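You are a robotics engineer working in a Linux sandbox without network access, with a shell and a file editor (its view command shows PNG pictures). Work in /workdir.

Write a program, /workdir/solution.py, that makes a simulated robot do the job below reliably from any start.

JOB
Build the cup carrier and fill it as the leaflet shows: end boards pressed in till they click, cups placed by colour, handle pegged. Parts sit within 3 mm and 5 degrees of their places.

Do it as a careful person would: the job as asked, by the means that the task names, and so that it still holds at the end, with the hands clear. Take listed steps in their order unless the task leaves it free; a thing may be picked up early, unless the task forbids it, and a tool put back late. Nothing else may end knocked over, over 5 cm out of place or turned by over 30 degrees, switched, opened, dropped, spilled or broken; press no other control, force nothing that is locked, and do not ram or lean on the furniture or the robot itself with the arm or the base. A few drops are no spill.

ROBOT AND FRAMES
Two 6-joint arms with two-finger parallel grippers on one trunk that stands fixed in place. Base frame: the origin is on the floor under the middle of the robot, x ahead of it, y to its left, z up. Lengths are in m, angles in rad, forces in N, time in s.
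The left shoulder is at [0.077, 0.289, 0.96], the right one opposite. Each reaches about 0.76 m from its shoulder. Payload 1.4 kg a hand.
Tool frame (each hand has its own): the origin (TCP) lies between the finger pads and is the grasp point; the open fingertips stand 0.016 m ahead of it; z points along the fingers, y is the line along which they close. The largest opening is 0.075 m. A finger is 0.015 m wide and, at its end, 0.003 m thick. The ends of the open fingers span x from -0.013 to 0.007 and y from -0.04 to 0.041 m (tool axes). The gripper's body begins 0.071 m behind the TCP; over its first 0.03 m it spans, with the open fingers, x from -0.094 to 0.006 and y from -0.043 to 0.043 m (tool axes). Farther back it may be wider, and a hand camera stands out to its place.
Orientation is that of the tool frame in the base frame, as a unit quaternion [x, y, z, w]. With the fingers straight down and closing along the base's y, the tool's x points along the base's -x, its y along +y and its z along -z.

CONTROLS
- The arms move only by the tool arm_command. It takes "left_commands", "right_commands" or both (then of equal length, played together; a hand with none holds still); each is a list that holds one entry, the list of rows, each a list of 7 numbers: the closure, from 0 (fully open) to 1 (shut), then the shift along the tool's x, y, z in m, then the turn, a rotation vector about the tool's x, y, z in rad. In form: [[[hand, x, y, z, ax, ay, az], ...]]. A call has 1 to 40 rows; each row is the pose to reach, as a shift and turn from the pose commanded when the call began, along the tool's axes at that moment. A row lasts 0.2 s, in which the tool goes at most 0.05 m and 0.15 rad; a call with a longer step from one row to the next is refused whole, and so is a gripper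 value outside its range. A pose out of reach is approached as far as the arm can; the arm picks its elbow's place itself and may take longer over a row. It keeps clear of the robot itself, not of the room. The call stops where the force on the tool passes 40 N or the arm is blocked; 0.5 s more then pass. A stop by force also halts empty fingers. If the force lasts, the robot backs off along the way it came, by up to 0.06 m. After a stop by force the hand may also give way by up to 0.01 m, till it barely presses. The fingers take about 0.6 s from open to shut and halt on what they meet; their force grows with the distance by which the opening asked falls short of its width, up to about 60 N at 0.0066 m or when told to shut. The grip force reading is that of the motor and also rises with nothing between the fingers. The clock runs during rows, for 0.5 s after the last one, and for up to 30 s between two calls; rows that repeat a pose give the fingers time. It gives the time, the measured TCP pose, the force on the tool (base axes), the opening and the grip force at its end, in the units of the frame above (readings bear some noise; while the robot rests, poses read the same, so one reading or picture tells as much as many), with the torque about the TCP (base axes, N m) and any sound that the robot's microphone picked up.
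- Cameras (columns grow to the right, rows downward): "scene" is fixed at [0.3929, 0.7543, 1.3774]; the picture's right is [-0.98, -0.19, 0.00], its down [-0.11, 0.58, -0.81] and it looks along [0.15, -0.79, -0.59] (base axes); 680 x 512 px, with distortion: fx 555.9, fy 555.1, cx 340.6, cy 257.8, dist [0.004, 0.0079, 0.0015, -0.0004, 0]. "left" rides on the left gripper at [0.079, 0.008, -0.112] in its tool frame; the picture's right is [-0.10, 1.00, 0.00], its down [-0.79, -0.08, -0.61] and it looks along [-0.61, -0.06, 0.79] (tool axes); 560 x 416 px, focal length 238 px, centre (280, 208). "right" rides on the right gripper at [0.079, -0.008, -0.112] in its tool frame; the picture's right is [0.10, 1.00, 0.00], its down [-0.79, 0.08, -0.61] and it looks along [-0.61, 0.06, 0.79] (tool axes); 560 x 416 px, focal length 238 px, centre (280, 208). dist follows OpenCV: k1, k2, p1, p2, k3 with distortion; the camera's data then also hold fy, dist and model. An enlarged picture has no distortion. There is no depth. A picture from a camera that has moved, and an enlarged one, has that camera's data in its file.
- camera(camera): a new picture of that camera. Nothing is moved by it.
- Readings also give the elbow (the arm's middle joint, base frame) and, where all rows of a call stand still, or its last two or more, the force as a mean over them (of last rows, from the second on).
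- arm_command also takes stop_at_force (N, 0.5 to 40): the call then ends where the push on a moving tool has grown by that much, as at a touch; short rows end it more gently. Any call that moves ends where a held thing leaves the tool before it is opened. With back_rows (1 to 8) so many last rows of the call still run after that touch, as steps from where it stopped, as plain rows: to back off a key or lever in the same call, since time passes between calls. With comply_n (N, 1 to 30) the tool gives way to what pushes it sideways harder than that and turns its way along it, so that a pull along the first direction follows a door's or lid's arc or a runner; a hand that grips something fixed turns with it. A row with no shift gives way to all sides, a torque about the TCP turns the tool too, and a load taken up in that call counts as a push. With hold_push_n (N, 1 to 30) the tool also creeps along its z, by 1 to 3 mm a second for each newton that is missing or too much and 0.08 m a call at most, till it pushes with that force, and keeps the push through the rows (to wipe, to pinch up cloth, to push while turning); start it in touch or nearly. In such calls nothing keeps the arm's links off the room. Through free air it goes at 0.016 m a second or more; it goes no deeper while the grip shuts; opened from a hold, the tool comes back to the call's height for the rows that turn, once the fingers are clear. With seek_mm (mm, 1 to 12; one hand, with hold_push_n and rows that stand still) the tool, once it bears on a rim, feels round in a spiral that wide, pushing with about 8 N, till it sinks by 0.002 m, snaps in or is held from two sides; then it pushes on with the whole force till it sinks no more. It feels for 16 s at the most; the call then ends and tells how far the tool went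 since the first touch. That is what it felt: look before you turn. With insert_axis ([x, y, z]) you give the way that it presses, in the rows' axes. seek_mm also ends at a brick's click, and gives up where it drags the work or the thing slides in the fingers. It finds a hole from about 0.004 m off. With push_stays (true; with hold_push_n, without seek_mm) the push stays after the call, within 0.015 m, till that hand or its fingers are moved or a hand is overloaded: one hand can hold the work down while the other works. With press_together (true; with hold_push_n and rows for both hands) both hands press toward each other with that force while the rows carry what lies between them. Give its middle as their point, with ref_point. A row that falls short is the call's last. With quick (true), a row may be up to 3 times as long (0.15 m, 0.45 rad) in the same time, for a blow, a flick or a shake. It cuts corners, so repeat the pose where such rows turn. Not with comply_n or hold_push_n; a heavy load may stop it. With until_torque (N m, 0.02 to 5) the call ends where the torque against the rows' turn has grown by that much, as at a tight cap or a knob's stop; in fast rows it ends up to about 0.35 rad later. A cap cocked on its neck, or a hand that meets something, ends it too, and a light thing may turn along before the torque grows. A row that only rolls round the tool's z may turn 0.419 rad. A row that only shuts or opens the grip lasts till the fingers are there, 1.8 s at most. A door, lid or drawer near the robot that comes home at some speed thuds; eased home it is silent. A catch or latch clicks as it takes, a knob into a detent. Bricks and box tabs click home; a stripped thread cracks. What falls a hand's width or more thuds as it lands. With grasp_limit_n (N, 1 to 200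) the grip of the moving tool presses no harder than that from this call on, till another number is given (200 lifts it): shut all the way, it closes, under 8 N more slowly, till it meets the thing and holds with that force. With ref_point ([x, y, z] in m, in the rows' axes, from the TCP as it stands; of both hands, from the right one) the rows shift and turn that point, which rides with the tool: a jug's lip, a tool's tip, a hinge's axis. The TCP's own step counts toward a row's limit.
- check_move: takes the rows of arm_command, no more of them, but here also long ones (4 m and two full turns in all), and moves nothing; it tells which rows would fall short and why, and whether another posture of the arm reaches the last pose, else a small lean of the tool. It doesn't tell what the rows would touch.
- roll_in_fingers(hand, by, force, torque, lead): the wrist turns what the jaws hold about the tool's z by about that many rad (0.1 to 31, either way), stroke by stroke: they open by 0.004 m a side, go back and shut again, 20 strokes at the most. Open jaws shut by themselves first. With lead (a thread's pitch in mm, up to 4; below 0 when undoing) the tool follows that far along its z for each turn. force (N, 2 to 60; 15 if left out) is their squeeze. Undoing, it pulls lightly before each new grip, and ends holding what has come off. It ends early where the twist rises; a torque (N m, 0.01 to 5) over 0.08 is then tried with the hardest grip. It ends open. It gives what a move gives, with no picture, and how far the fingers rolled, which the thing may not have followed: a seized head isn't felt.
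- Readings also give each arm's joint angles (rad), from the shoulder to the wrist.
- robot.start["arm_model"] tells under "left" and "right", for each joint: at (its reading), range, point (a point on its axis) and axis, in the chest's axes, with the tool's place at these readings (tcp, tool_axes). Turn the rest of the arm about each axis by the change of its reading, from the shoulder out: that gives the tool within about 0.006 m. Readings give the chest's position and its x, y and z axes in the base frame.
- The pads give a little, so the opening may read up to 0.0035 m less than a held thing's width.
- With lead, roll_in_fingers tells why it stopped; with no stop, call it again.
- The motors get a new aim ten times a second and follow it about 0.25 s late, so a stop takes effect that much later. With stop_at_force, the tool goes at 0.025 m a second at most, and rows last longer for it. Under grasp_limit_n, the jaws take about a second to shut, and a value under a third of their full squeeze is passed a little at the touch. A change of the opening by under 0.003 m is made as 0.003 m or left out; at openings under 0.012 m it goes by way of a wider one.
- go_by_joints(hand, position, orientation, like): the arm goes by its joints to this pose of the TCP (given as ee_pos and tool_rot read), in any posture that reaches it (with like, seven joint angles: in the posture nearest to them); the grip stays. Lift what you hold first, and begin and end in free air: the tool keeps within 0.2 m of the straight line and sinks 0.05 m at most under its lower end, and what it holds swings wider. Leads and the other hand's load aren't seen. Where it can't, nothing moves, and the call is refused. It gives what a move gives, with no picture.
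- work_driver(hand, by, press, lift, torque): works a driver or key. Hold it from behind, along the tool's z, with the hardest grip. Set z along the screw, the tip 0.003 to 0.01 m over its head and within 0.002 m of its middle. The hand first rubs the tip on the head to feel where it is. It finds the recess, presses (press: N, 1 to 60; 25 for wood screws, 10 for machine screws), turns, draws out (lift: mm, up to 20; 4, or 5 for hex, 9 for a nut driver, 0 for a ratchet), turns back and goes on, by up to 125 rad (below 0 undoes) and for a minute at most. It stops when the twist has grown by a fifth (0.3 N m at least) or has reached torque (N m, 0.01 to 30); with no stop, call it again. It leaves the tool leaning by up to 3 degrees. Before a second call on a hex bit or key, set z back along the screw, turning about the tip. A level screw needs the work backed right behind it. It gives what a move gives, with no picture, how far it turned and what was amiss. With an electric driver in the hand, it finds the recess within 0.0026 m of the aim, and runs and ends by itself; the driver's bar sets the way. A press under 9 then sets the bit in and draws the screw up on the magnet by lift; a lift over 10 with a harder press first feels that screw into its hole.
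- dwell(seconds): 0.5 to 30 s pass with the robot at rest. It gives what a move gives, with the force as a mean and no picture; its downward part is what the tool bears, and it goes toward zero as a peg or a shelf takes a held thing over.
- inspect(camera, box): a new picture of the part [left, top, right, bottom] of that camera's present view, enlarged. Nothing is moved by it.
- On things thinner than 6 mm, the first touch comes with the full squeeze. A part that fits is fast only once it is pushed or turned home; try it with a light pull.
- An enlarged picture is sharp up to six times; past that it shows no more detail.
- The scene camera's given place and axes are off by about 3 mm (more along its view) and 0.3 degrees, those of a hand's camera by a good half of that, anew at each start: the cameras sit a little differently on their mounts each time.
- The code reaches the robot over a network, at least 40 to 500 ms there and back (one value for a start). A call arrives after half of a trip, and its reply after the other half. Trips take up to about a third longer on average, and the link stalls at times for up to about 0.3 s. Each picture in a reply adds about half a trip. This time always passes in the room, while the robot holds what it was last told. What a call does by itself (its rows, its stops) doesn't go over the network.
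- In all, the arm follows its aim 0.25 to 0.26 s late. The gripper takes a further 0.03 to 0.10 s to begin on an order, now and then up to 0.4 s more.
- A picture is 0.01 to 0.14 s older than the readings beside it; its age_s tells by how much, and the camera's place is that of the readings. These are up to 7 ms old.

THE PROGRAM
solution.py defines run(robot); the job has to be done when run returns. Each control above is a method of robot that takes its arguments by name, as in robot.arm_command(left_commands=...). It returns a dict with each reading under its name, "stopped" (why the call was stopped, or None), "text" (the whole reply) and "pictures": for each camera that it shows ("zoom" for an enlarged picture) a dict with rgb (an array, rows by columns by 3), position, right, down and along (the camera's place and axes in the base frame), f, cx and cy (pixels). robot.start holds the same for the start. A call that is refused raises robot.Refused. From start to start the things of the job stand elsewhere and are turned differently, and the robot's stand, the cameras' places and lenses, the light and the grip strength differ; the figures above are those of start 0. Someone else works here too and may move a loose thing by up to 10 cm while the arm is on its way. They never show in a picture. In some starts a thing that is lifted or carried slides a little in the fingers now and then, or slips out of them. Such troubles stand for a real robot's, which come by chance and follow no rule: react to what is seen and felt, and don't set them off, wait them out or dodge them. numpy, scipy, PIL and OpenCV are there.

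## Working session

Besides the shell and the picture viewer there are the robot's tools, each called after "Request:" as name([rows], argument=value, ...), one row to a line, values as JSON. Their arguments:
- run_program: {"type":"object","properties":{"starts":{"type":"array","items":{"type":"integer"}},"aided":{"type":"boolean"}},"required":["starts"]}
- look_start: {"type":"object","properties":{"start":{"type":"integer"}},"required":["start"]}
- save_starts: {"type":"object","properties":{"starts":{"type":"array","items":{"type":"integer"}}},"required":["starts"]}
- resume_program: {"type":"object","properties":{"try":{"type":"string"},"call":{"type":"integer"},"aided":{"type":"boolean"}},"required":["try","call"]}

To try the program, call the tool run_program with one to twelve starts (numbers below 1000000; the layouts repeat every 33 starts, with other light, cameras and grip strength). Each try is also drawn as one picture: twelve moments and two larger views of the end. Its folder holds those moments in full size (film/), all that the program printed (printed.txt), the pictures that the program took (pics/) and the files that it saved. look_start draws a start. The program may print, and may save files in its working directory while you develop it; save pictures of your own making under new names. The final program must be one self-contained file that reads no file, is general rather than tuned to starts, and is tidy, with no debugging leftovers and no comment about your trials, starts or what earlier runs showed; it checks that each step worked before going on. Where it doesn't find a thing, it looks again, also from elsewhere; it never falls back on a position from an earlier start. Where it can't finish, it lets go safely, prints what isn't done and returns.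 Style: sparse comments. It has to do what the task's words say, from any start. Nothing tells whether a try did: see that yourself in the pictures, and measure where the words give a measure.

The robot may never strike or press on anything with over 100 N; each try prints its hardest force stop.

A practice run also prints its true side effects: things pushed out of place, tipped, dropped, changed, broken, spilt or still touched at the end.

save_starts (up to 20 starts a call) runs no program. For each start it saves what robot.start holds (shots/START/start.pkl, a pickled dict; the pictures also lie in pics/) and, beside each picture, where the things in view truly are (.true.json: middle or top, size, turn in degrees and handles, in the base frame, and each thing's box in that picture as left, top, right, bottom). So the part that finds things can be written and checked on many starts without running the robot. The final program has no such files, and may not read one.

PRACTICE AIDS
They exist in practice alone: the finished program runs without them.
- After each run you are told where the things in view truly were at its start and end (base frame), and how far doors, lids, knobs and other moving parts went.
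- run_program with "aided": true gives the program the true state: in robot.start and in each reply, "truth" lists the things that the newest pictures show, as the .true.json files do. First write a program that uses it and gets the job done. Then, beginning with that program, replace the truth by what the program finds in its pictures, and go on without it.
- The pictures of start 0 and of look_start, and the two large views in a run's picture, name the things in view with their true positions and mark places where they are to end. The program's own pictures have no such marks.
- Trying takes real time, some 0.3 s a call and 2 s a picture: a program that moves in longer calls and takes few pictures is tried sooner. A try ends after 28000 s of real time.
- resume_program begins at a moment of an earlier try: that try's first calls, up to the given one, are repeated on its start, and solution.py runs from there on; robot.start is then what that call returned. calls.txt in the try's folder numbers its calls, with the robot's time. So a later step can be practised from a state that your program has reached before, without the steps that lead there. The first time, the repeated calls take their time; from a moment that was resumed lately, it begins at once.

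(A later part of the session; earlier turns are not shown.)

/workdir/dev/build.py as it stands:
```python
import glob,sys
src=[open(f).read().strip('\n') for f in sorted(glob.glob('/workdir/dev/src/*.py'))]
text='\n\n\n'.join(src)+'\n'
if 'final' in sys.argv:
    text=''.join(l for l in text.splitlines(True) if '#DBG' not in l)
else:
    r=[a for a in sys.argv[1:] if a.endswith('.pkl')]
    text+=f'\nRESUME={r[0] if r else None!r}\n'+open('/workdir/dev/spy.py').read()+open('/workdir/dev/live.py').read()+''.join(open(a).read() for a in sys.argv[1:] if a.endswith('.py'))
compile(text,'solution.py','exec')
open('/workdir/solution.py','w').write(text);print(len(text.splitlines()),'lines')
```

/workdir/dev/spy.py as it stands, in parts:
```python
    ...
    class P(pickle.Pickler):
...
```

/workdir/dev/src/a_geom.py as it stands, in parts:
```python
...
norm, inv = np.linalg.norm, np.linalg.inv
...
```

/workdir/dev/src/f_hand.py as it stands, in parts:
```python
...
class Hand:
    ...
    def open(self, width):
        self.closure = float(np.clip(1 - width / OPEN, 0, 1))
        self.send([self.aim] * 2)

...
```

View /workdir/dev/v/a.png

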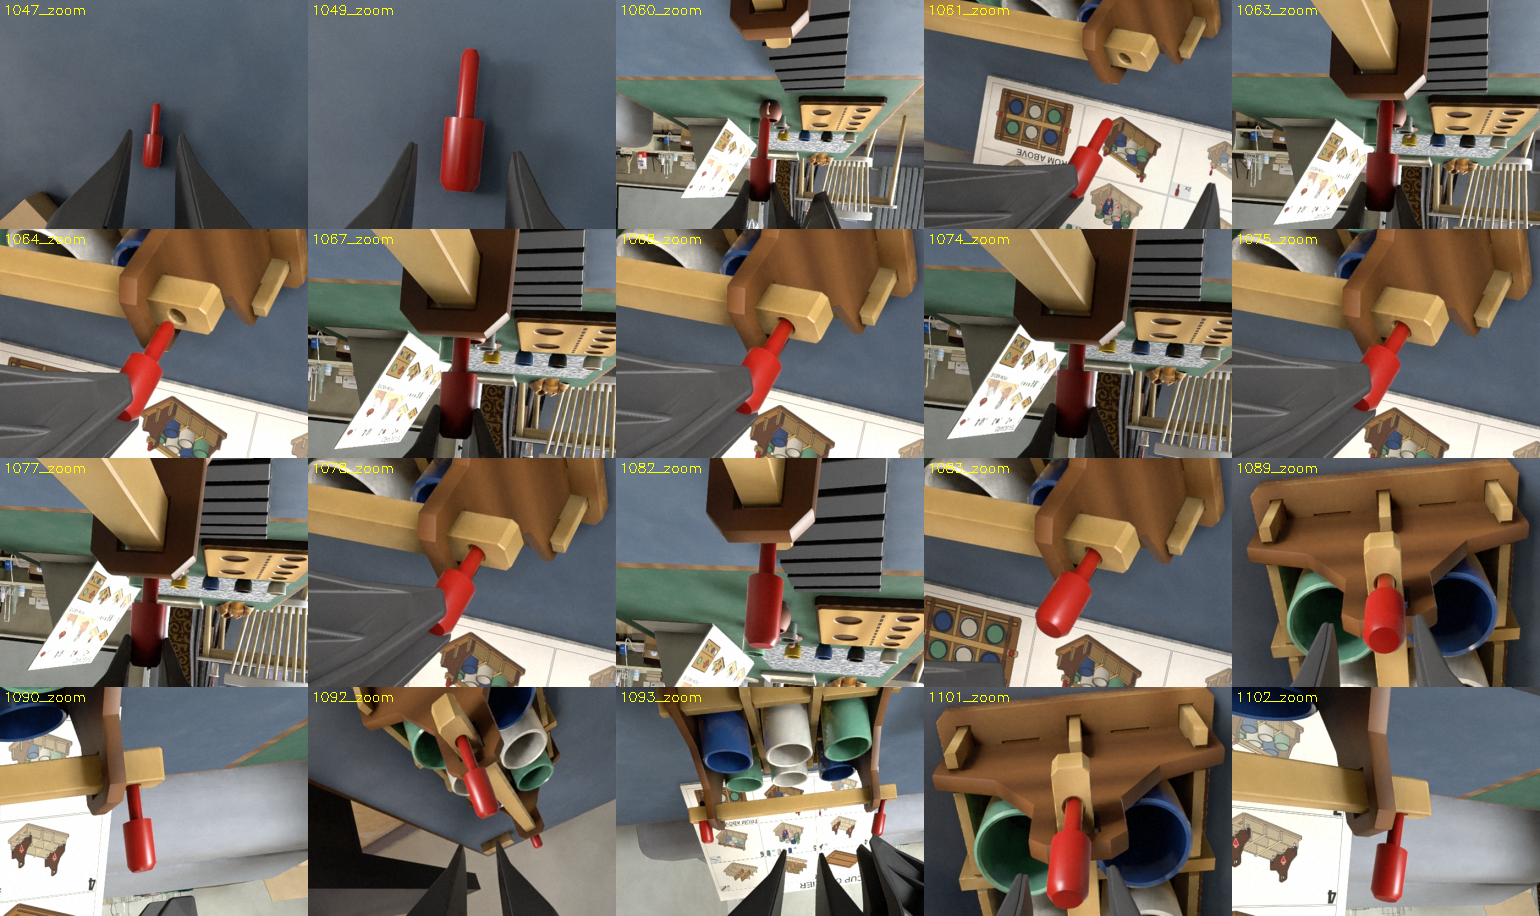

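View /workdir/dev/v/b.png

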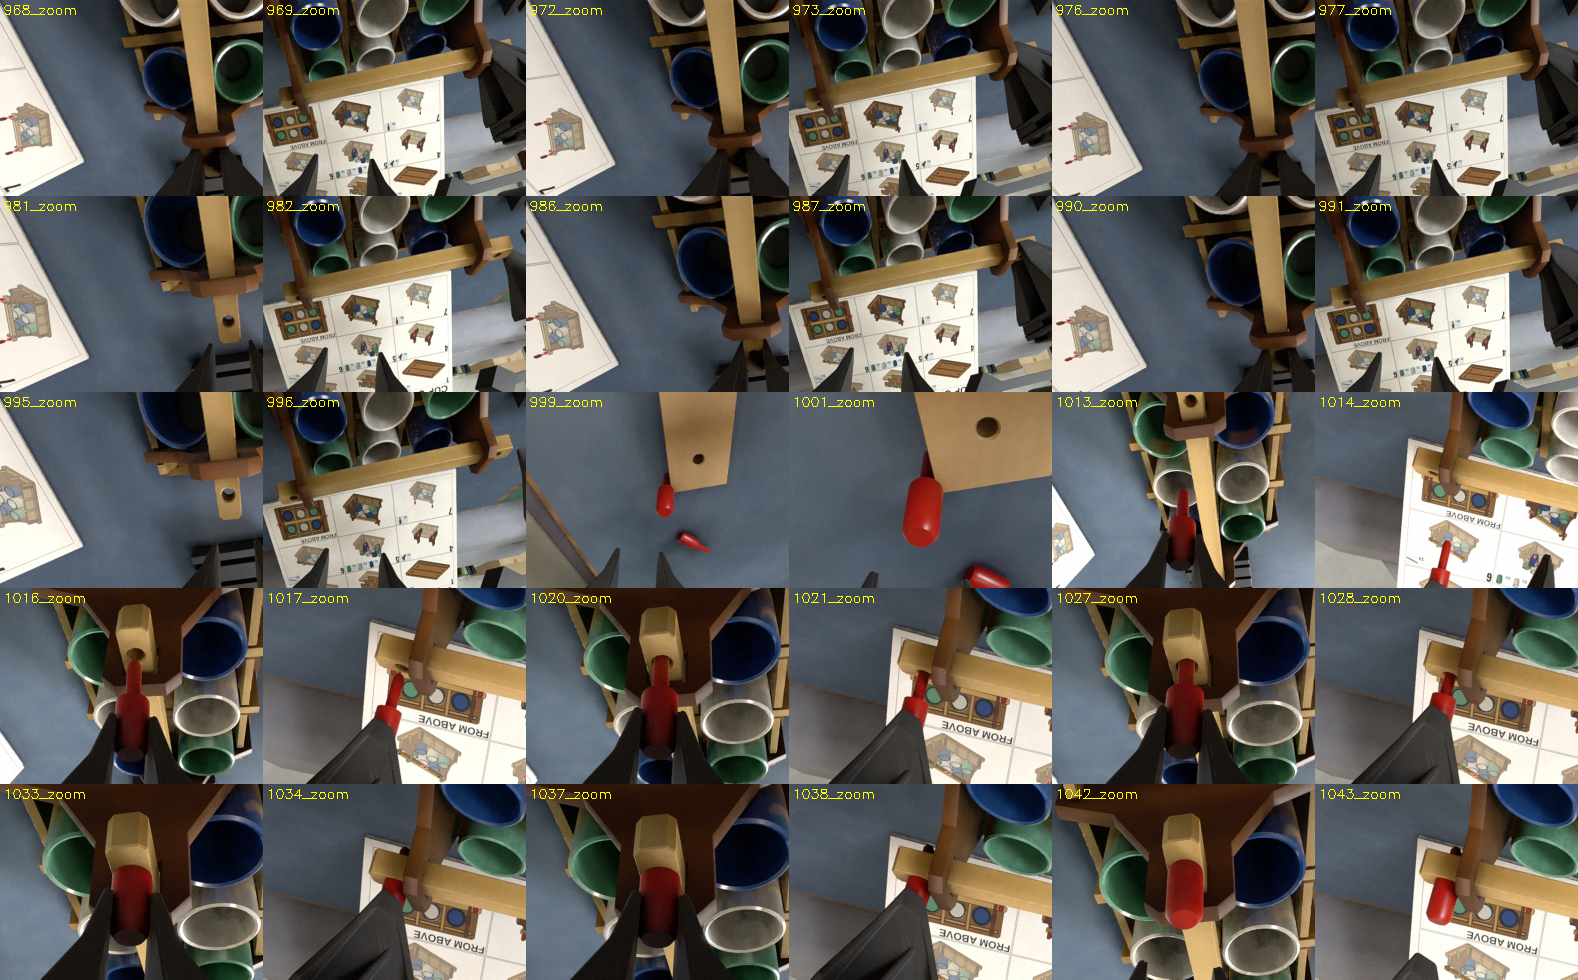

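```bash
cd /workdir/dev; cat > meas.py <<'EOF'
"""End errors from the true places in a run's reply. A line: start: base yaw | xy pairs in mm, in the reply's order"""
import sys,numpy as np
from scipy.optimize import least_squares
NOM=dict(base=[(0,0)],long=[(0,y) for y in(-62,0,62)],cross=[(x,0) for x in(-31,31)],green=[(62,31),(-62,-31)],white=[(0,31),(0,-31)],blue=[(-62,31),(62,-31)],bar=[(0,0)],peg=[(-107,0),(107,0)],end=[(-93,0),(93,0)])
ORDER='base long long long cross cross green green white white blue blue bar peg peg end'.split()
for line in open(sys.argv[1]):
    name,yaw,*v=line.split();P=np.array(v,float).reshape(-1,2)
    def off(x,k):
        c,s=np.cos(np.radians(x[2])),np.sin(np.radians(x[2]));d=P[k]-x[:2]
        d=np.array([c*d[0]+s*d[1],-s*d[0]+c*d[1]])-NOM[ORDER[k]];return d[np.linalg.norm(d,axis=1).argmin()]
    x0=np.r_[P[0],float(yaw)]
    x=least_squares(lambda x:np.r_[np.concatenate([off(x,k) for k in(0,1,2,3,4,5,15)]),x[2]-x0[2]],x0).x
    e=[np.linalg.norm(off(x,k)) for k in range(len(P))]
    print(name,'wood %.1f'%max(e[:6]+e[15:]),'cups',np.round(e[6:12],1),'bar %.1f'%e[12],'pegs',np.round(e[13:15],1))
EOF
cat > r044.txt <<'EOF'
135 -94.5 408 -5 470 -9 346 0 408 -5 405 -35 410 26 433 -69 382 61 377 -1 441 -7 371 -63 444 55 408 -4 399 -110 416 102 415 88
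136 -100 412 4 351 15 412 4 473 -6 406 -26 417 35 432 -61 391 71 382 11 444 -1 371 -51 452 61 412 4 430 109 392 -101 428 96
137 87 411 63 349 65 411 63 473 60 409 32 413 94 383 127 440 1 381 64 443 62 378 2 446 123 411 64 405 -43 418 171 407 -30
138 -76 385 48 385 48 324 34 445 63 392 18 378 78 341 102 429 -4 354 42 416 56 400 116 368 -18 385 48 410 -56 359 153 363 139
139 97 372 11 310 3 433 18 372 10 375 -20 367 41 333 70 410 -47 403 15 341 8 395 76 350 -55 372 12 359 117 385 -95 360 103
140 107 391 7 391 7 332 -11 451 25 400 -23 382 37 344 58 438 -42 421 16 362 -1 379 -60 403 74 391 8 360 111 421 -95 364 96
141 -85 374 39 436 44 312 33 374 38 377 8 371 69 338 99 411 -19 406 42 343 37 350 -25 399 104 374 40 383 -66 365 147 382 -54
142 -108 400 18 458 -2 399 18 341 37 390 -11 409 48 411 -50 390 86 429 8 371 27 350 -30 447 67 400 17 367 -84 433 119 429 106
143 104 390 4 390 4 330 -11 450 20 397 -26 382 34 435 -48 345 58 419 13 360 -2 404 71 374 -63 390 5 363 109 417 -98 367 95
144 92 421 78 359 76 483 80 421 78 422 47 420 109 455 19 389 140 452 79 391 78 392 16 449 142 421 78 416 179 424 -29 418 171
145 -94 407 31 407 31 345 35 469 27 404 0 409 62 435 -32 380 96 438 29 376 34 372 -28 443 91 406 30 414 138 399 -76 413 124
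146 -133 463 134 417 176 463 134 508 91 442 111 484 157 444 67 483 200 442 156 486 113 399 111 528 160 462 133 390 54 535 212 526 202
EOF
python meas.py r044.txt; sed -n 108,170p src/k_cell.py; python build.py
```

```text
135 wood 0.8 cups [1.1 1.5 1.3 2.2 1.7 0.6] bar 0.7 pegs [1.5 0. ]
136 wood 0.5 cups [1.1 1.  1.5 1.6 0.5 1.4] bar 0.4 pegs [0.8 1.4]
137 wood 0.7 cups [0.8 1.7 1.  1.1 0.8 1.2] bar 1.2 pegs [1.6 2.4]
138 wood 0.6 cups [1.1 0.9 1.2 1.2 0.5 1.8] bar 0.3 pegs [0.2 1.1]
139 wood 0.7 cups [1.8 0.2 1.  1.3 0.4 1.7] bar 1.6 pegs [0.7 0.8]
140 wood 0.5 cups [0.9 1.6 0.2 1.1 1.4 1.4] bar 1.0 pegs [1.6 1.3]
141 wood 0.5 cups [1.5 1.6 1.4 1.2 1.7 1.1] bar 1.5 pegs [2.1 2. ]
142 wood 0.7 cups [1.7 0.7 0.2 1.1 1.3 1.5] bar 1.1 pegs [1.2 0.6]
143 wood 0.6 cups [0.2 1.3 1.4 1.4 1.2 1.1] bar 0.8 pegs [1.2 1.7]
144 wood 0.1 cups [2.2 1.4 0.  1.4 1.  1.4] bar 0.0 pegs [6.1 0.5]
145 wood 0.7 cups [1.7 1.  0.3 0.9 0.8 1.1] bar 1.3 pegs [0.2 0.7]
146 wood 0.7 cups [0.7 0.8 2.2 0.5 1.8 1.9] bar 1.2 pegs [1.5 0.7]
        centre = np.vstack([focus for _, focus in sights]).mean(0)
        nodes = [n for n in self.things if n.shape is not LEAFLET and norm(n.middle() - centre) < n.shape.radius + 0.12]
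        free = {m: m.play for n in nodes + [hand.tool for hand, _ in sights] for m in n.chain() if m.play is not None}
        before = {n: n.T for n in free}
        priors = {n: T for n, T in before.items() if n.seat is None}
        held = next((hand for hand in self.hands if hand.load is subject), None)

        def attempt(start, stages):
            settle(start)
            fit = Fit(views, nodes, self.things, free, stages, priors)
            shares = [fit.support(nodes, view)[0] for view in views]
            own, count = fit.support([subject])
            merit = np.mean(shares) + 0.5 * (own * count + 5 * np.mean(shares)) / (count + 5) - 2e-4 * fit.cost
            return merit, min(shares), fit, {n: n.T for n in free}

        tries = [attempt(before, FINE), attempt(before, COARSE)]
        if max(tries, key=first)[1] < 0.7 or max(tries, key=first)[2].support([subject])[0] < 0.55:
            tries.append(attempt(before, WIDE))
        unmoved = {n: T for n, T in before.items() if n.seat is not None and n is not subject.parent}
        tries.append(attempt({**max(tries, key=first)[3], **unmoved}, FINE[1:]))
        _, _, fit, poses = max(tries, key=first)
        settle(poses)
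        share = fit.support([subject])[0]
        if held and share < max(0.55, subject.share - 0.05):
            guesses = slips(held)
        for _ in range(2):
            if not self.reconsider(views, subject, guesses, bool(held), share):
                break
            priors.pop(subject.parent, None)
            _, _, fit, _ = attempt({n: n.T for n in free}, COARSE if held else FINE)
            share = fit.support([subject])[0]
        spy('look', [round(v.zoom, 1) for v in views], [round(fit.support(nodes, v)[0], 2) for v in views], round(fit.cost), *[tw(inv(before[h.tool]) @ h.tool.T) for h, _ in sights], [round(t[0], 2) for t in tries], round(share, 2), [round(fit.support([subject], v)[0], 2) for v in views])  #DBG
        spy_fit(self, views, fit, subject)  #DBG
        subject.share = fit.support([subject])[0]
        for node in nodes:
            family = self.family(node)
            if node is family[0] and node.shape not in (RACK, STAND) and node.chain()[-1].name == 'foot':
                plain = fit.support(family)[1] > (15 if subject in family else 35)
                astray = plain and evidence(views, family, self.things, fit) < 0.25
            else:
                astray = node is subject and fit.support([node])[1] > 15 and subject.share < 0.3
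            if astray:
                settle(before)
                raise Upset(f'the {node.name} is not where it was', None if held and node is subject else node)
        for hand in self.hands:
            hand.trust()
        return fit

    def reconsider(self, views, part, guesses, held, share):
        """Tries other ways in which a part may sit in its seat or in the fingers; tells whether one is better."""
        seat, tries = part.parent, [(share + 0.04 + 0.04 * (held and len(views) < 2), part.parent.T)]
        home = seat.T if seat.seat is None else seat.seat
        for guess in guesses:
            seat.T = home @ guess
            play, prior = (SLIPPING, {seat: seat.T}) if held else (seat.play, None)
            share, count = Fit(views, [part], self.things, {seat: play}, COARSE, prior).support([part])
            if count > 15 and (not held or pinched(part)):
                tries.append((share - norm((inv(home) @ seat.T)[:3, 3]), seat.T))
        seat.T = max(tries, key=first)[1]
        better = seat.T is not tries[0][1]
        if better and held and has_slid(inv(home) @ seat.T, 5):
            seat.seat = untwist(twist(seat.T) * IN_PLANE)
        if better: spy('reconsidered', tw(tries[0][1]), tw(seat.T), round(tries[0][0], 2), round(max(tries, key=first)[0], 2))  #DBG
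3025 lines
```

Request:
run_program(starts=[144,137], aided=true)

```text
start 144: the program ran to its end; ended at 1374 s after 840 calls; force stops 0; side effects: none; picture: runs/045_start144/film.png
truly, at the start (base frame, m): carrier base middle [0.421, -0.002, 0.737], turned 97.0 degrees; long slat middle [0.424, 0.287, 0.761], turned 7.0 degrees; long slat middle [0.428, 0.251, 0.761], turned 7.0 degrees; long slat middle [0.432, 0.215, 0.761], turned 7.0 degrees; cross slat middle [0.415, 0.358, 0.757], turned -83.0 degrees; cross slat middle [0.419, 0.323, 0.757], turned -83.0 degrees; tall tea cup middle [0.273, -0.196, 0.766], turned 102.0 degrees; tall tea cup middle [0.376, -0.262, 0.766], turned -148.0 degrees; tall tea cup middle [0.251, -0.276, 0.766], turned 5.0 degrees; tall tea cup middle [0.503, -0.203, 0.766], turned -6.0 degrees; tall tea cup middle [0.392, -0.179, 0.766], turned -83.0 degrees; tall tea cup middle [0.559, -0.311, 0.766], turned -34.0 degrees; handle bar middle [0.561, 0.037, 0.738], turned 84.0 degrees; handle peg middle [0.439, -0.369, 0.737], turned -45.0 degrees; handle peg middle [0.342, -0.395, 0.761], turned 107.0 degrees; end board middle [0.406, 0.43, 0.805], turned -83.0 degrees
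truly, at the end (base frame, m): carrier base middle [0.42, -0.001, 0.737], turned 97.0 degrees; long slat middle [0.359, -0.009, 0.761], turned -83.0 degrees; long slat middle [0.482, 0.006, 0.761], turned -83.0 degrees; long slat middle [0.42, -0.001, 0.761], turned -83.0 degrees; cross slat middle [0.423, -0.032, 0.765], turned -83.0 degrees; cross slat middle [0.416, 0.03, 0.765], turned -83.0 degrees; tall tea cup middle [0.458, -0.058, 0.78], turned 124.0 degrees; tall tea cup middle [0.383, 0.057, 0.78], turned -126.0 degrees; tall tea cup middle [0.452, 0.002, 0.78], turned -19.0 degrees; tall tea cup middle [0.39, -0.005, 0.78], turned 62.0 degrees; tall tea cup middle [0.444, 0.064, 0.78], turned 2.0 degrees; tall tea cup middle [0.397, -0.067, 0.78], turned 81.0 degrees; handle bar middle [0.42, 0.0, 0.857], turned 97.0 degrees; handle peg middle [0.408, 0.106, 0.866], turned 158.0 degrees; handle peg middle [0.433, -0.106, 0.866], turned 67.0 degrees; end board middle [0.409, 0.091, 0.806], turned 97.0 degrees
the carrier is built, filled and pegged

start 137: the program ran to its end; ended at 1587 s after 885 calls; force stops 0; side effects: none; picture: runs/045_start137/film.png
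truly, at the start (base frame, m): carrier base middle [0.543, 0.094, 0.737], turned 87.0 degrees; long slat middle [0.483, 0.329, 0.761], turned 12.0 degrees; long slat middle [0.49, 0.294, 0.761], turned 12.0 degrees; long slat middle [0.498, 0.259, 0.761], turned 12.0 degrees; cross slat middle [0.467, 0.399, 0.757], turned -78.0 degrees; cross slat middle [0.475, 0.364, 0.757], turned -78.0 degrees; tall tea cup middle [0.368, -0.149, 0.766], turned -37.0 degrees; tall tea cup middle [0.448, -0.218, 0.766], turned -3.0 degrees; tall tea cup middle [0.402, -0.329, 0.766], turned 159.0 degrees; tall tea cup middle [0.588, -0.135, 0.766], turned 55.0 degrees; tall tea cup middle [0.504, -0.097, 0.766], turned -128.0 degrees; tall tea cup middle [0.566, -0.231, 0.766], turned 34.0 degrees; handle bar middle [0.478, -0.43, 0.738], turned -177.0 degrees; handle peg middle [0.478, -0.31, 0.761], turned -2.0 degrees; handle peg middle [0.602, -0.355, 0.737], turned 26.0 degrees; end board middle [0.451, 0.47, 0.805], turned -78.0 degrees
truly, at the end (base frame, m): carrier base middle [0.412, 0.063, 0.737], turned 87.0 degrees; long slat middle [0.35, 0.066, 0.761], turned -93.0 degrees; long slat middle [0.412, 0.062, 0.761], turned -93.0 degrees; long slat middle [0.474, 0.059, 0.761], turned -93.0 degrees; cross slat middle [0.41, 0.032, 0.765], turned -93.0 degrees; cross slat middle [0.414, 0.094, 0.765], turned -93.0 degrees; tall tea cup middle [0.384, 0.128, 0.78], turned 2.0 degrees; tall tea cup middle [0.441, 0.0, 0.78], turned 52.0 degrees; tall tea cup middle [0.382, 0.065, 0.78], turned -130.0 degrees; tall tea cup middle [0.445, 0.061, 0.78], turned 80.0 degrees; tall tea cup middle [0.377, 0.004, 0.78], turned -15.0 degrees; tall tea cup middle [0.446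, 0.123, 0.78], turned 134.0 degrees; handle bar middle [0.412, 0.064, 0.857], turned -93.0 degrees; handle peg middle [0.418, 0.17, 0.866], turned 86.0 degrees; handle peg middle [0.406, -0.043, 0.866], turned -172.0 degrees; end board middle [0.407, -0.03, 0.806], turned -93.0 degrees
the end board slid in the fingers
the peg is not where it was
the carrier is built, filled and pegged
```

```bash
cd /workdir/dev; sed -n 1,125p src/f_hand.py; sed -n 185,285p src/c_vision.py; cat dbg.py; cat ../runs/044_start144/pics/1089_zoom.json
```

```text
# ---------------------------------------------------------------- one arm with its hand and camera

OPEN = 0.075
LASH = np.array([2.1, 2.0, 0.8, 0.0, 0.9, 0.8]) * 1e-3
STIFFNESS = np.array([80.0, 80, 80, 20, 20, 20])
FRICTION = np.array([4.9, 3, 7, 5.3, 7.2, 6.6]) * 1e-3
FRICTION_PER_REACH = np.array([0, 25, 0, 0, 0, 0]) * 1e-3
CLOSE_ENOUGH = np.array([1.0, 1.2, 1.5, 2, 3, 3]) * 1e-3
SAG_GAIN = np.array([0.25, 0.45, 0.45, 0.45, 0.25, 0.25])
SHAKE, SHAKE_PERIODS = np.array([2.2, 1.6, 2.2, 3, 3, 3]), np.array([4.3, 3.4, 5.2, 3.8, 4.7, 3.1])
# How far an arm may be off: its shoulder's pose, its joint readings, its camera's pose.
ERRORS = np.r_[[0.003] * 3, 0.007, 0.007, 0.003, 0.01, 0.015, 0.015, [0.04] * 3, [0.0014] * 3, [0.002] * 3]


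def hull_at(width):
    return np.vstack([FINGERS[0].dots - EY * width / 2, FINGERS[1].dots + EY * width / 2, PALM.dots, BOOM.dots])


class Hand:
    """Keeps the tool's true pose, from the readings and what the pictures showed to be amiss with them."""

    def __init__(self, robot, name, side):
        self.robot, self.name, self.side = robot, name, side
        self.tool = Node(name, play=spread(2.5, 2.5, 0.4, 0.4))
        self.eye = Node('camera', parent=self.tool)
        self.fingers = [Node('finger', shape, parent=self.tool) for shape in FINGERS]
        self.gripper = self.fingers + [Node('palm', shape, parent=self.tool) for shape in (PALM, BOOM)]
        self.limbs = [Node('limb', shape) for shape in LIMBS]
        self.body = self.gripper + self.limbs
        self.frame, self.offsets, self.slack = np.eye(4), np.zeros(6), np.eye(4)
        self.way, self.push = np.zeros(6), np.zeros(3)
        self.sag = np.zeros(6)
        self.closure, self.load, self.grasp, self.cloth = 0.0, None, None, None
        self.heard, self.adrift = '', False
        self.read(robot.start)
        self.goal, self.aim = self.q, self.tool.T
        picture = robot.start['pictures'][name]
        self.mount = self.eye.T = inv(self.tool.T) @ camera_pose(picture)
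        self.lens = View(picture, self.eye, self.gripper[:3], np.zeros(3))
        self.lens.rgb = None  #DBG

    def set_errors(self, errors):
        errors, shoulder = errors * ERRORS, shift(0.06, 0.3 * self.side, 0.96)
        self.frame, self.offsets = shoulder @ untwist(errors[:6]) @ inv(shoulder), errors[6:12]
        self.eye.T = self.mount @ untwist(errors[12:])

    def pose_at(self, q):
        return self.frame @ forward(self.side, q + self.offsets) @ self.slack

    def joints_for(self, T):
        return backward(self.side, inv(self.frame) @ T @ inv(self.slack), self.offsets)

    def limbs_at(self, q):
        return [self.frame @ F for F in links(self.side, q + self.offsets)[1:4]]

    def read(self, reply):
        """The joint readings are coarse, so the tool's pose is used to sharpen them."""
        q = np.delete(reply[self.name + '_joint angles'], 2)
        T = pose(reply[self.name + '_ee_pos'], Rotation.from_quat(reply[self.name + '_tool_rot']).as_matrix())
        F, weight = forward(self.side, q), np.array([6, 6, 6, 1, 1, 1])
        miss = np.r_[T[:3, 3] - F[:3, 3], twist(T @ inv(F))[3:]]
        J = joint_rates(self.side, q) * weight[:, None]
        self.q = q + np.linalg.solve(J.T @ J + np.eye(6), J.T @ (miss * weight)) - LASH * self.way
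        self.width = float(reply[self.name + '_grip_width'])
        self.force = np.array(reply[self.name + '_ft_force'])  #DBG
        self.refresh()

    def refresh(self):
        self.tool.T = self.pose_at(self.q)
        for finger, side in zip(self.fingers, (-1, 1)):
            finger.T = shift(y=side * self.width / 2)
        for limb, T in zip(self.limbs, self.limbs_at(self.q)):
            limb.T = T

    def trust(self):
        """Takes the tool's pose, as a fit has left it, for the true one."""
        self.slack = self.slack @ inv(self.pose_at(self.q)) @ self.tool.T

    def ghost(self, q):
        """The arm and hand as they would stand at these joint angles."""
        return ([Node(n.name, n.shape, self.pose_at(q) @ n.T) for n in self.gripper]
                + [Node('limb', shape, T) for shape, T in zip(LIMBS, self.limbs_at(q))])

    def jump(self, T):
        """Goes by the robot's own path to a pose as it is read; for free air only."""
        q = backward(self.side, T)[0]
        self.way = np.where(abs(q - self.goal) > 0.03, np.sign(q - self.goal), self.way)
        self.read(self.robot.go_by_joints(hand=self.name, position=T[:3, 3].tolist(), like=np.insert(q, 2, 0).tolist(),
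                                          orientation=Rotation.from_matrix(T[:3, :3]).as_quat().tolist()))
        self.goal, self.aim, self.adrift = q, T, False

    def send(self, poses, **options):
        rows, last = [], self.aim
        for T in poses:
            step = twist(inv(last) @ T)
            n = int(max(norm(step[:3]) / 0.048, norm(step[3:]) / 0.14)) + 1
            rows += [between(last, T, (k + 1) / n) for k in range(n)]
            last = T
        for k in range(0, len(rows), 40):
            self.play([self.aim] + rows[k:k + 40], options)

    def play(self, poses, options):
        rows = [[self.closure, *twist(inv(poses[0]) @ T).tolist()] for T in poses[1:]]
        reply = self.robot.arm_command(**{self.name + '_commands': [rows]}, **options)
        self.aim, stopped = poses[-1], reply['stopped']
        self.read(reply)
        self.heard += ' '.join(line for line in reply['text'].splitlines() if line.startswith('heard'))
        spy_reply(self, reply)  #DBG
        if stopped:
            self.aim = forward(self.side, self.q)
        elif short := re.search(r'out of reach.*?\(row (\d+): ([^;]*);(?: short by ([\d.]+) m)?', reply['text']):
            reached, asked = poses[int(short[1]) - 1:][:2]
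            self.aim = between(asked, reached, min(1, float(short[3] or 1) / (norm((asked - reached)[:3, 3]) + 1e-6)))
            stopped = short[2]
        if stopped:
            self.goal, self.push, self.adrift = self.q, np.zeros(3), True
        if self.load and ('left the tool' in reply['text'] or self.width < 0.5 * self.grasp.width):
            raise Upset(f'the {self.load.name} slipped out of the {self.name} hand', self.load)
        if stopped:
            raise Stopped(f'the {self.name} arm was stopped: {stopped}')

    def friction(self, q):
        return FRICTION + FRICTION_PER_REACH * norm(joint_rates(self.side, q)[:3, 0])

    def command(self, q, push):
        self.X, self.span, self.rim = X[ok], np.minimum(span[ok], gap), rim[e]
        self.tangent, self.out = unit(s.b - s.a)[e], unit(s.n1 + s.n2)[e]
        self.weight = self.span / gap

    def locate(self):
        T = inv(self.view.eye.world()) @ self.node.world()
        self.P = apply(T, self.X)
        return self.view.pixels(self.P)

    def aim(self):
        self.uv = self.locate()
        R = (inv(self.view.eye.world()) @ self.node.world())[:3, :3]
        self.along = unit(self.view.pixels(self.P + 1e-4 * self.tangent @ R.T) - self.uv)
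        self.normal = self.along[:, ::-1] * [1, -1]
        outward = self.view.pixels(self.P + 1e-4 * self.out @ R.T) - self.uv
        self.normal *= np.where((self.normal * outward).sum(1) < 0, -1, 1)[:, None]

    def profile(self, reach, blur):
        """Strength of the picture's edges along each point's normal."""
        self.aim()
        step = max(0.5, blur * 0.6)
        pad = int(round((1.2 + blur) / step))
        offsets = np.arange(-int(reach / step) - pad, int(reach / step) + pad + 1) * step
        side = np.linspace(-0.4, 0.4, 5)[:, None, None] * self.span[:, None] * self.along
        grid = (self.uv + side)[:, :, None] + offsets[:, None] * self.normal[:, None]
        tone = sample(self.view.tone(blur), grid).mean(0)
        slope = (tone[:, pad + 1:tone.shape[1] - pad + 1] - tone[:, pad - 1:-pad - 1]) * (0.6 + blur) / step
        grey = slope.mean(2)
        strength = np.sqrt(grey ** 2 + 1.5 * ((slope - grey[..., None]) ** 2).sum(2))
        own = hue_score(tone, self.node.shape.hue)
        inner, outer = own[:, :-2 * pad], own[:, 2 * pad:]
        fits = np.where(self.rim[:, None], inner, np.maximum(inner, outer))
        return offsets[pad:-pad], strength, 0.1 + 0.9 * fits

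    def search(self, reach, blur):
        offsets, g, fits = self.profile(reach, blur)
        left, mid, right = g[:, :-2], g[:, 1:-1], g[:, 2:]
        worth = np.where((mid > left) & (mid >= right), ramp(mid, 0.015, 0.3) ** 0.7 * fits[:, 1:-1], 0)
        where = offsets[1:-1] + (offsets[1] - offsets[0]) * np.clip(
            (right - left) / np.maximum(2 * (2 * mid - left - right), 1e-9), -0.5, 0.5)
        top = np.argsort(-worth, 1)[:, :5]
        self.found, self.worth = np.take_along_axis(where, top, 1), np.take_along_axis(worth, top, 1)

    def match(self, width):
        miss = self.found - ((self.locate() - self.uv) * self.normal).sum(1)[:, None]
        w = self.worth * np.exp(-0.5 * (miss / width) ** 2)
        total = w.sum(1)
        return (w * miss).sum(1) / (total + 1e-9), total / (total + 0.12)

    def spill(self):
        """For each point, whether the node's hue goes on beyond its rim."""
        beyond = sample(self.view.tone(0.7), self.locate() + (2 + self.view.zoom) * self.normal)
        return self.rim * hue_score(beyond, self.node.shape.hue)

    def jacobian(self, free):
        eye, P = self.view.eye.world(), self.P
        grad = np.c_[self.normal, -(self.normal * P[:, :2]).sum(1) / P[:, 2]] * (self.view.f / P[:, 2:]) @ eye[:3, :3].T
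        X = apply(eye, P)
        J = np.zeros((len(P), 6 * len(free)))
        for i, node in enumerate(free):
            sign = (node in self.node.chain()) - (node in self.view.eye.chain())
            if sign:
                T = node.world()
                J[:, 6 * i:6 * i + 6] = sign * np.c_[grad @ T[:3, :3], np.cross(X - T[:3, 3], grad) @ T[:3, :3]]
        return J


class Fit:
    """Moves the nodes in `free` (node: spread of its prior) till the edges of `nodes` lie on those in the views."""

    def __init__(self, views, nodes, hiders, free, stages=COARSE, priors=None, gap=9):
        order = list(free)
        priors = {**{n: n.T if n.seat is None else n.seat for n in order}, **(priors or {})}
        stiff = np.concatenate([np.maximum(free[n], 1e-6) ** -2.0 for n in order] or [np.zeros(0)])
        H = np.diag(stiff)
        for k, (reach, blur, wide, narrow) in enumerate(stages):
            if k in (0, len(stages) - 2):
                lines = [Outline(v, n, hiders, gap) for v in views for n in nodes]
                lines = [o for o in lines if len(o.X)]
            scales = [o.view.zoom ** (0.3 + 0.23 * (len(stages) - 1 - k)) for o in lines]
            for o, scale in zip(lines, scales):
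                o.search(reach * scale, blur * scale)
            J = np.vstack([o.jacobian(order) for o in lines] or [np.zeros((0, len(stiff)))])
            for width in np.geomspace(wide, narrow, 6) if lines and order else ():
                miss, w = np.hstack([np.array(o.match(width * s)) * [o.weight ** 0, o.weight / (1 + width * s) ** 2]
                                     for o, s in zip(lines, scales)])
                off = np.concatenate([twist(inv(priors[n]) @ n.T) for n in order])
                H = J.T @ (J * w[:, None]) + np.diag(stiff)
                step = 1.3 * np.linalg.solve(H, J.T @ (w * miss) - stiff * off)
                for i, n in enumerate(order):
                    n.T = n.T @ untwist(step[6 * i:6 * i + 6])
        self.lines, self.covariance = lines, inv(H)
        self.cost = sum(((twist(inv(priors[n]) @ n.T) / np.maximum(free[n], 1e-6)) ** 2).sum() for n in order)
        for o in lines:
            o.hold = o.match(0.8 * o.view.zoom ** 0.5)[1]

    def support(self, nodes, view=None):
        """The share of the nodes' edge points that the pictures bear out, and their number."""
        lines = [o for o in self.lines if o.node in nodes and view in (None, o.view)]
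        count = sum(o.weight.sum() for o in lines)
        return sum((o.hold * o.weight).sum() for o in lines) / max(count, 1e-6), count
import glob,pickle,json,sys,time
for f in sorted(glob.glob('/workdir/dev/src/*.py')): exec(compile(open(f).read(),f,'exec'),globals())
exec(open("/workdir/dev/spy.py").read())
np.set_printoptions(precision=4,suppress=True,linewidth=190)
def load(s): return pickle.load(open(f'/workdir/shots/{s}/start.pkl','rb'))
def truth(s):
    T={}
    for c in ['scene','left','right']:
        for t in json.load(open(f'/workdir/shots/{s}/pics/000_{c}.true.json'))['things']: T[(t['name'],tuple(t['centre']))]=t
    return list(T.values())
def tnodes(tr):
    N={}
    g=lambda n:[t for t in tr if t['name']==n]
    t=g('carrier base')[0];N['base']=Node('base',BASE,flat(*t['centre'][:2],t['yaw']*DEG))
    L=g('long slat');C=g('cross slat')
    pts=np.array([t['centre'][:2] for t in sorted(L+C,key=lambda t:t['centre'][1])]);d=unit(pts[-1]-pts[0]);yaw=math.atan2(d[1],d[0])-math.pi/2
    c=pts.mean(0)+d*.036
    N['rack']=Node('rack',RACK,flat(*c,yaw))
    for i,s in enumerate([LONG]*3+[CROSS]*2+[END]*2): N[f'p{i}']=Node(f'p{i}',s,shift(0,(i-3)*.036,.006),N['rack'])
    t=g('handle bar')[0];N['bar']=Node('bar',BAR,flat(*t['centre'][:2],t['yaw']*DEG,.738))
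    for i,t in enumerate(g('tall tea cup')): N[f'c{i}']=Node(f'c{i}',CUPS['white'],flat(*t['centre'][:2],0))
    return N
def grid(ims,cols,f='/workdir/dev/v/a.png'):
    h=max(i.shape[0] for i in ims);w=max(i.shape[1] for i in ims)
    ims=[np.pad(i,((0,h-i.shape[0]),(0,w-i.shape[1]),(0,0))) for i in ims]
    while len(ims)%cols: ims.append(ims[0]*0)
    cv2.imwrite(f,np.vstack([np.hstack(ims[i:i+cols]) for i in range(0,len(ims),cols)])[...,::-1])
{"position": [0.4139, 0.2716, 1.0527], "right": [0.998, -0.0533, 0.0336], "down": [-0.0626, -0.7825, 0.6196], "along": [-0.0067, -0.6205, -0.7842], "f": 951.9, "cx": 272.0, "cy": 428.0, "age_s": 0.038}
```

```bash
cd /workdir/dev; sed -n 75,92p src/j_grasps.py; cat spy.py | head -90; sed -n 1,62p src/m_job.py
```

```text
              + [(hanging(0, 0, 0.5 * MM, -side * slant, 90) @ turn(z=side * math.pi / 2) @ shift(-2 * MM, 0, -12 * MM),
                  49, 3.5, False) for slant in (0, 30, 42) for side in (1, -1)],
              [(0, 12, 'y', 13.6)], (13, 8), 40, 24, [24], 0, (0.5, 0.5, 3, 1, 1, 0), 2),
    **{shape: CUP for shape in CUPS.values()}}

# The leaflet: where the parts go on the base, and the pegs on the bar.
PLACES = {
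    LONG: [shift(0, y * MM, 6 * MM) for y in (-PITCH, 0, PITCH)],
    CROSS: [flat(x * MM, 0, math.pi / 2, 14 * MM) for x in (-31, 31)],
    END: [flat(x * MM, 0, math.pi / 2, 6 * MM) for x in (-93, 93)],
    **{CUPS[hue]: [shift(x * MM, 31 * MM, 14 * MM), shift(-x * MM, -31 * MM, 14 * MM)]
       for hue, x in (('blue', -PITCH), ('green', PITCH), ('white', 0))},
    BAR: [shift(z=(6 + HOLE_Z) * MM)],
    PEG: [shift(x * MM, 0, 8 * MM) for x in (-PEG_X, PEG_X)]}


class Option:
    """One way to be at a part: its pose as the grasp takes it, and the joint angles along the stroke there."""
import os,time,pickle,io
def spy(*a): print('  .',*a,flush=True)
def spy_reply(hand,reply): pass
def spy_look(*a): pass
def spy_fit(*a): pass
def checkpoint(*a): pass
def tw(T): d=twist(T); return np.round(np.r_[d[:3]*1e3,d[3:]/DEG],1)
def _named():
    G=globals();N={k:v for k,v in G.items() if isinstance(v,Shape) or (isinstance(v,type) and k in('Node','View','Hand','Job','Stock','Cell','Grasp','Option','Area'))}
    for k in('FINGERS','LIMBS'): N.update({f'{k}{i}':s for i,s in enumerate(G[k])})
    N.update({f'g{j}_{i}':g for j,k in enumerate(KINDS.values()) for i,g in enumerate(k.grasps)})
    N.update({f'o{j}_{i}':g for j,k in enumerate(KINDS.values()) for i,g in enumerate(k.close_grasps+k.odd_grasps)})
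    N.update({'cup'+k:s for k,s in CUPS.items()});return N
def dump(obj,f):
    ids={id(v):k for k,v in _named().items()}
    class P(pickle.Pickler):
        def persistent_id(s,o): return 'robot' if hasattr(type(o),'is_robot') and not isinstance(o,type) else ids.get(id(o))
    with open(f,'wb') as o: P(o).dump(obj)
def undump(f,robot=None):
    N=_named();N['robot']=robot
    class U(pickle.Unpickler):
        def persistent_load(s,k): return N[k]
    return U(open(f,'rb')).load()
def draw(view,nodes,hiders,sc=2,fit=None,gain=.7):
    im=cv2.resize((255*(view.rgb/255.)**gain).astype(np.uint8),None,fx=sc,fy=sc,interpolation=cv2.INTER_CUBIC)
    for o in ([o for o in fit.lines if o.view is view] if fit else [Outline(view,n,hiders,7) for n in nodes]):
        if not len(o.X):continue
        uv=o.locate()
        if not fit:o.aim()
        for i,(u,a,s) in enumerate(zip(uv,o.along,o.span)):
            col=(0,255,255) if not fit else (0,255,0) if o.hold[i]>.4 else (255,0,255)
            p,q=[tuple(np.round(((u+k*a*s*.15+.5)*sc-.5)*16).astype(int)) for k in (-1,1)]
            cv2.line(im,p,q,col,1,cv2.LINE_AA,4)
    return im
def spy_move(*a): pass
def spy_views(*a): pass
def upgrade(job):
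    if not hasattr(job,'missed'): job.missed=Counter();job.clicked={n for n in job.home if n.shape is END}
    return job
_up=upgrade
def upgrade(job):
    _up(job)
    if not hasattr(job,'rakes'): job.rakes=Counter()
    return job
_up2=upgrade
def upgrade(job):
    _up2(job)
    if not hasattr(job,'table'): job.table=Area(job.bounds)
    return job
_up3=upgrade
def upgrade(job):
    _up3(job)
    if not hasattr(job,'shoved'): job.shoved=False;job.stand=next(n for n in job.stock if n.shape is STAND)
    return job
# ---------------------------------------------------------------- the job

DETOUR = 8
EASY, POOR = 4.5, 11


def unhandiness(places):
    """How badly the carrier stands for the steps to come: it is best near the robot, and crosswise."""
    x, y, askew = places[..., 0, 3], places[..., 1, 3], np.arcsin(np.minimum(abs(places[..., 0, 0]), 1))
    return 40 * np.maximum(x - 0.38, 0) + 20 * abs(y) + 5 * np.maximum(askew - 0.25, 0)


def hooks(bearing, side):
    """Poses, in the bar's axes, of shut fingers behind its end, and how poor a hold each of them has."""
    hull, leans = hull_at(0), (10, 20, 30, 37, 43, 48, 53, 57)
    for heading, lean, roll in itertools.product(range(-45, 46, 15), leans, (0, -50, 50, -70, 70)):
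        tool = hanging(0, 0, 0, bearing + heading, lean) @ turn(z=roll * DEG)
        X = apply(tool, hull)
        for bite, behind in ((0.013, 0.015), (0.007, 0.011)):
            tips = X[X[:, 2] < X[:, 2].min() + bite]
            if norm(tips[:, :2], axis=1).max() < 0.05:
                x, y, _ = tips[np.argmin(side * tips[:, 1])]
                yield (shift(-0.103 - x, side * behind - y, 0.008 - bite - X[:, 2].min()) @ tool,
                       8 * tool[1, 2] ** 2 + abs(roll) / 30 + 400 * (0.013 - bite))


def pushers(X, middle, way):
    """Poses of shut fingers just behind the points X of a part, how far aside each is, and how poorly it pushes."""
    lane = X[abs((X - middle) @ np.cross(EZ, way)) < 0.008]
    rear = lane[lane @ way < (lane @ way).min() + 0.012]
    hull, found = hull_at(0), []
    for heading, lean, roll in itertools.product(range(-120, 121, 20), (0, 15, 30, 45), range(-90, 91, 30)):
        tool = hanging(0, 0, 0, heading, lean) @ turn(z=roll * DEG)
        H = apply(tool, hull)
        tip = H[H[:, 2].argmin()]
        for low in {rear[:, 2].min() + MM, max(rear[:, 2].min() + MM, rear[:, 2].max() - 0.008)}:
            front = max(H[H[:, 2] < tip[2] + rear[:, 2].max() - low] - tip, key=way.dot, default=np.zeros(3))
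            spot = middle + way * ((rear - middle) @ way).min() - way * (0.01 + front @ way)
            cost = 150 * norm(front[:2]) + 60 * (low - rear[:, 2].min()) + 2 * (1 - abs(tool[:3, 1] @ way))
            for aside in np.outer([0, -5 * MM, 5 * MM], np.cross(EZ, way)):
                found.append((pose(np.r_[spot[:2], low] - tip + aside) @ tool, aside, cost + 300 * norm(aside)))
    return map(np.array, zip(*found))


class Job(Handling):
    def __init__(self, robot):
        super().__init__(robot)
        self.steps, self.lost, self.off, self.drags, self.shoved = [], [], {}, 0, False
        self.troubles, self.mends, self.rakes = Counter(), Counter(), Counter()

    def begin(self):
        base = Node('base', BASE)
        views = survey(self.hands, base) or survey(self.hands, base)
        if not views:
            raise Failed('the base was not found')
        self.base = loose('base', BASE, base.T)
        stock = Stock(views, self.base)
        self.things, self.stock, self.table = stock.things, stock.all, stock.table
        self.steps = [stock.plates[:3], stock.plates[3:5], stock.plates[5:], stock.cups, [stock.bar], stock.pegs]
        self.cups, self.bar, self.pegs, self.stand = stock.cups, stock.bar, stock.pegs, stock.stand

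    def host(self, shape):
```

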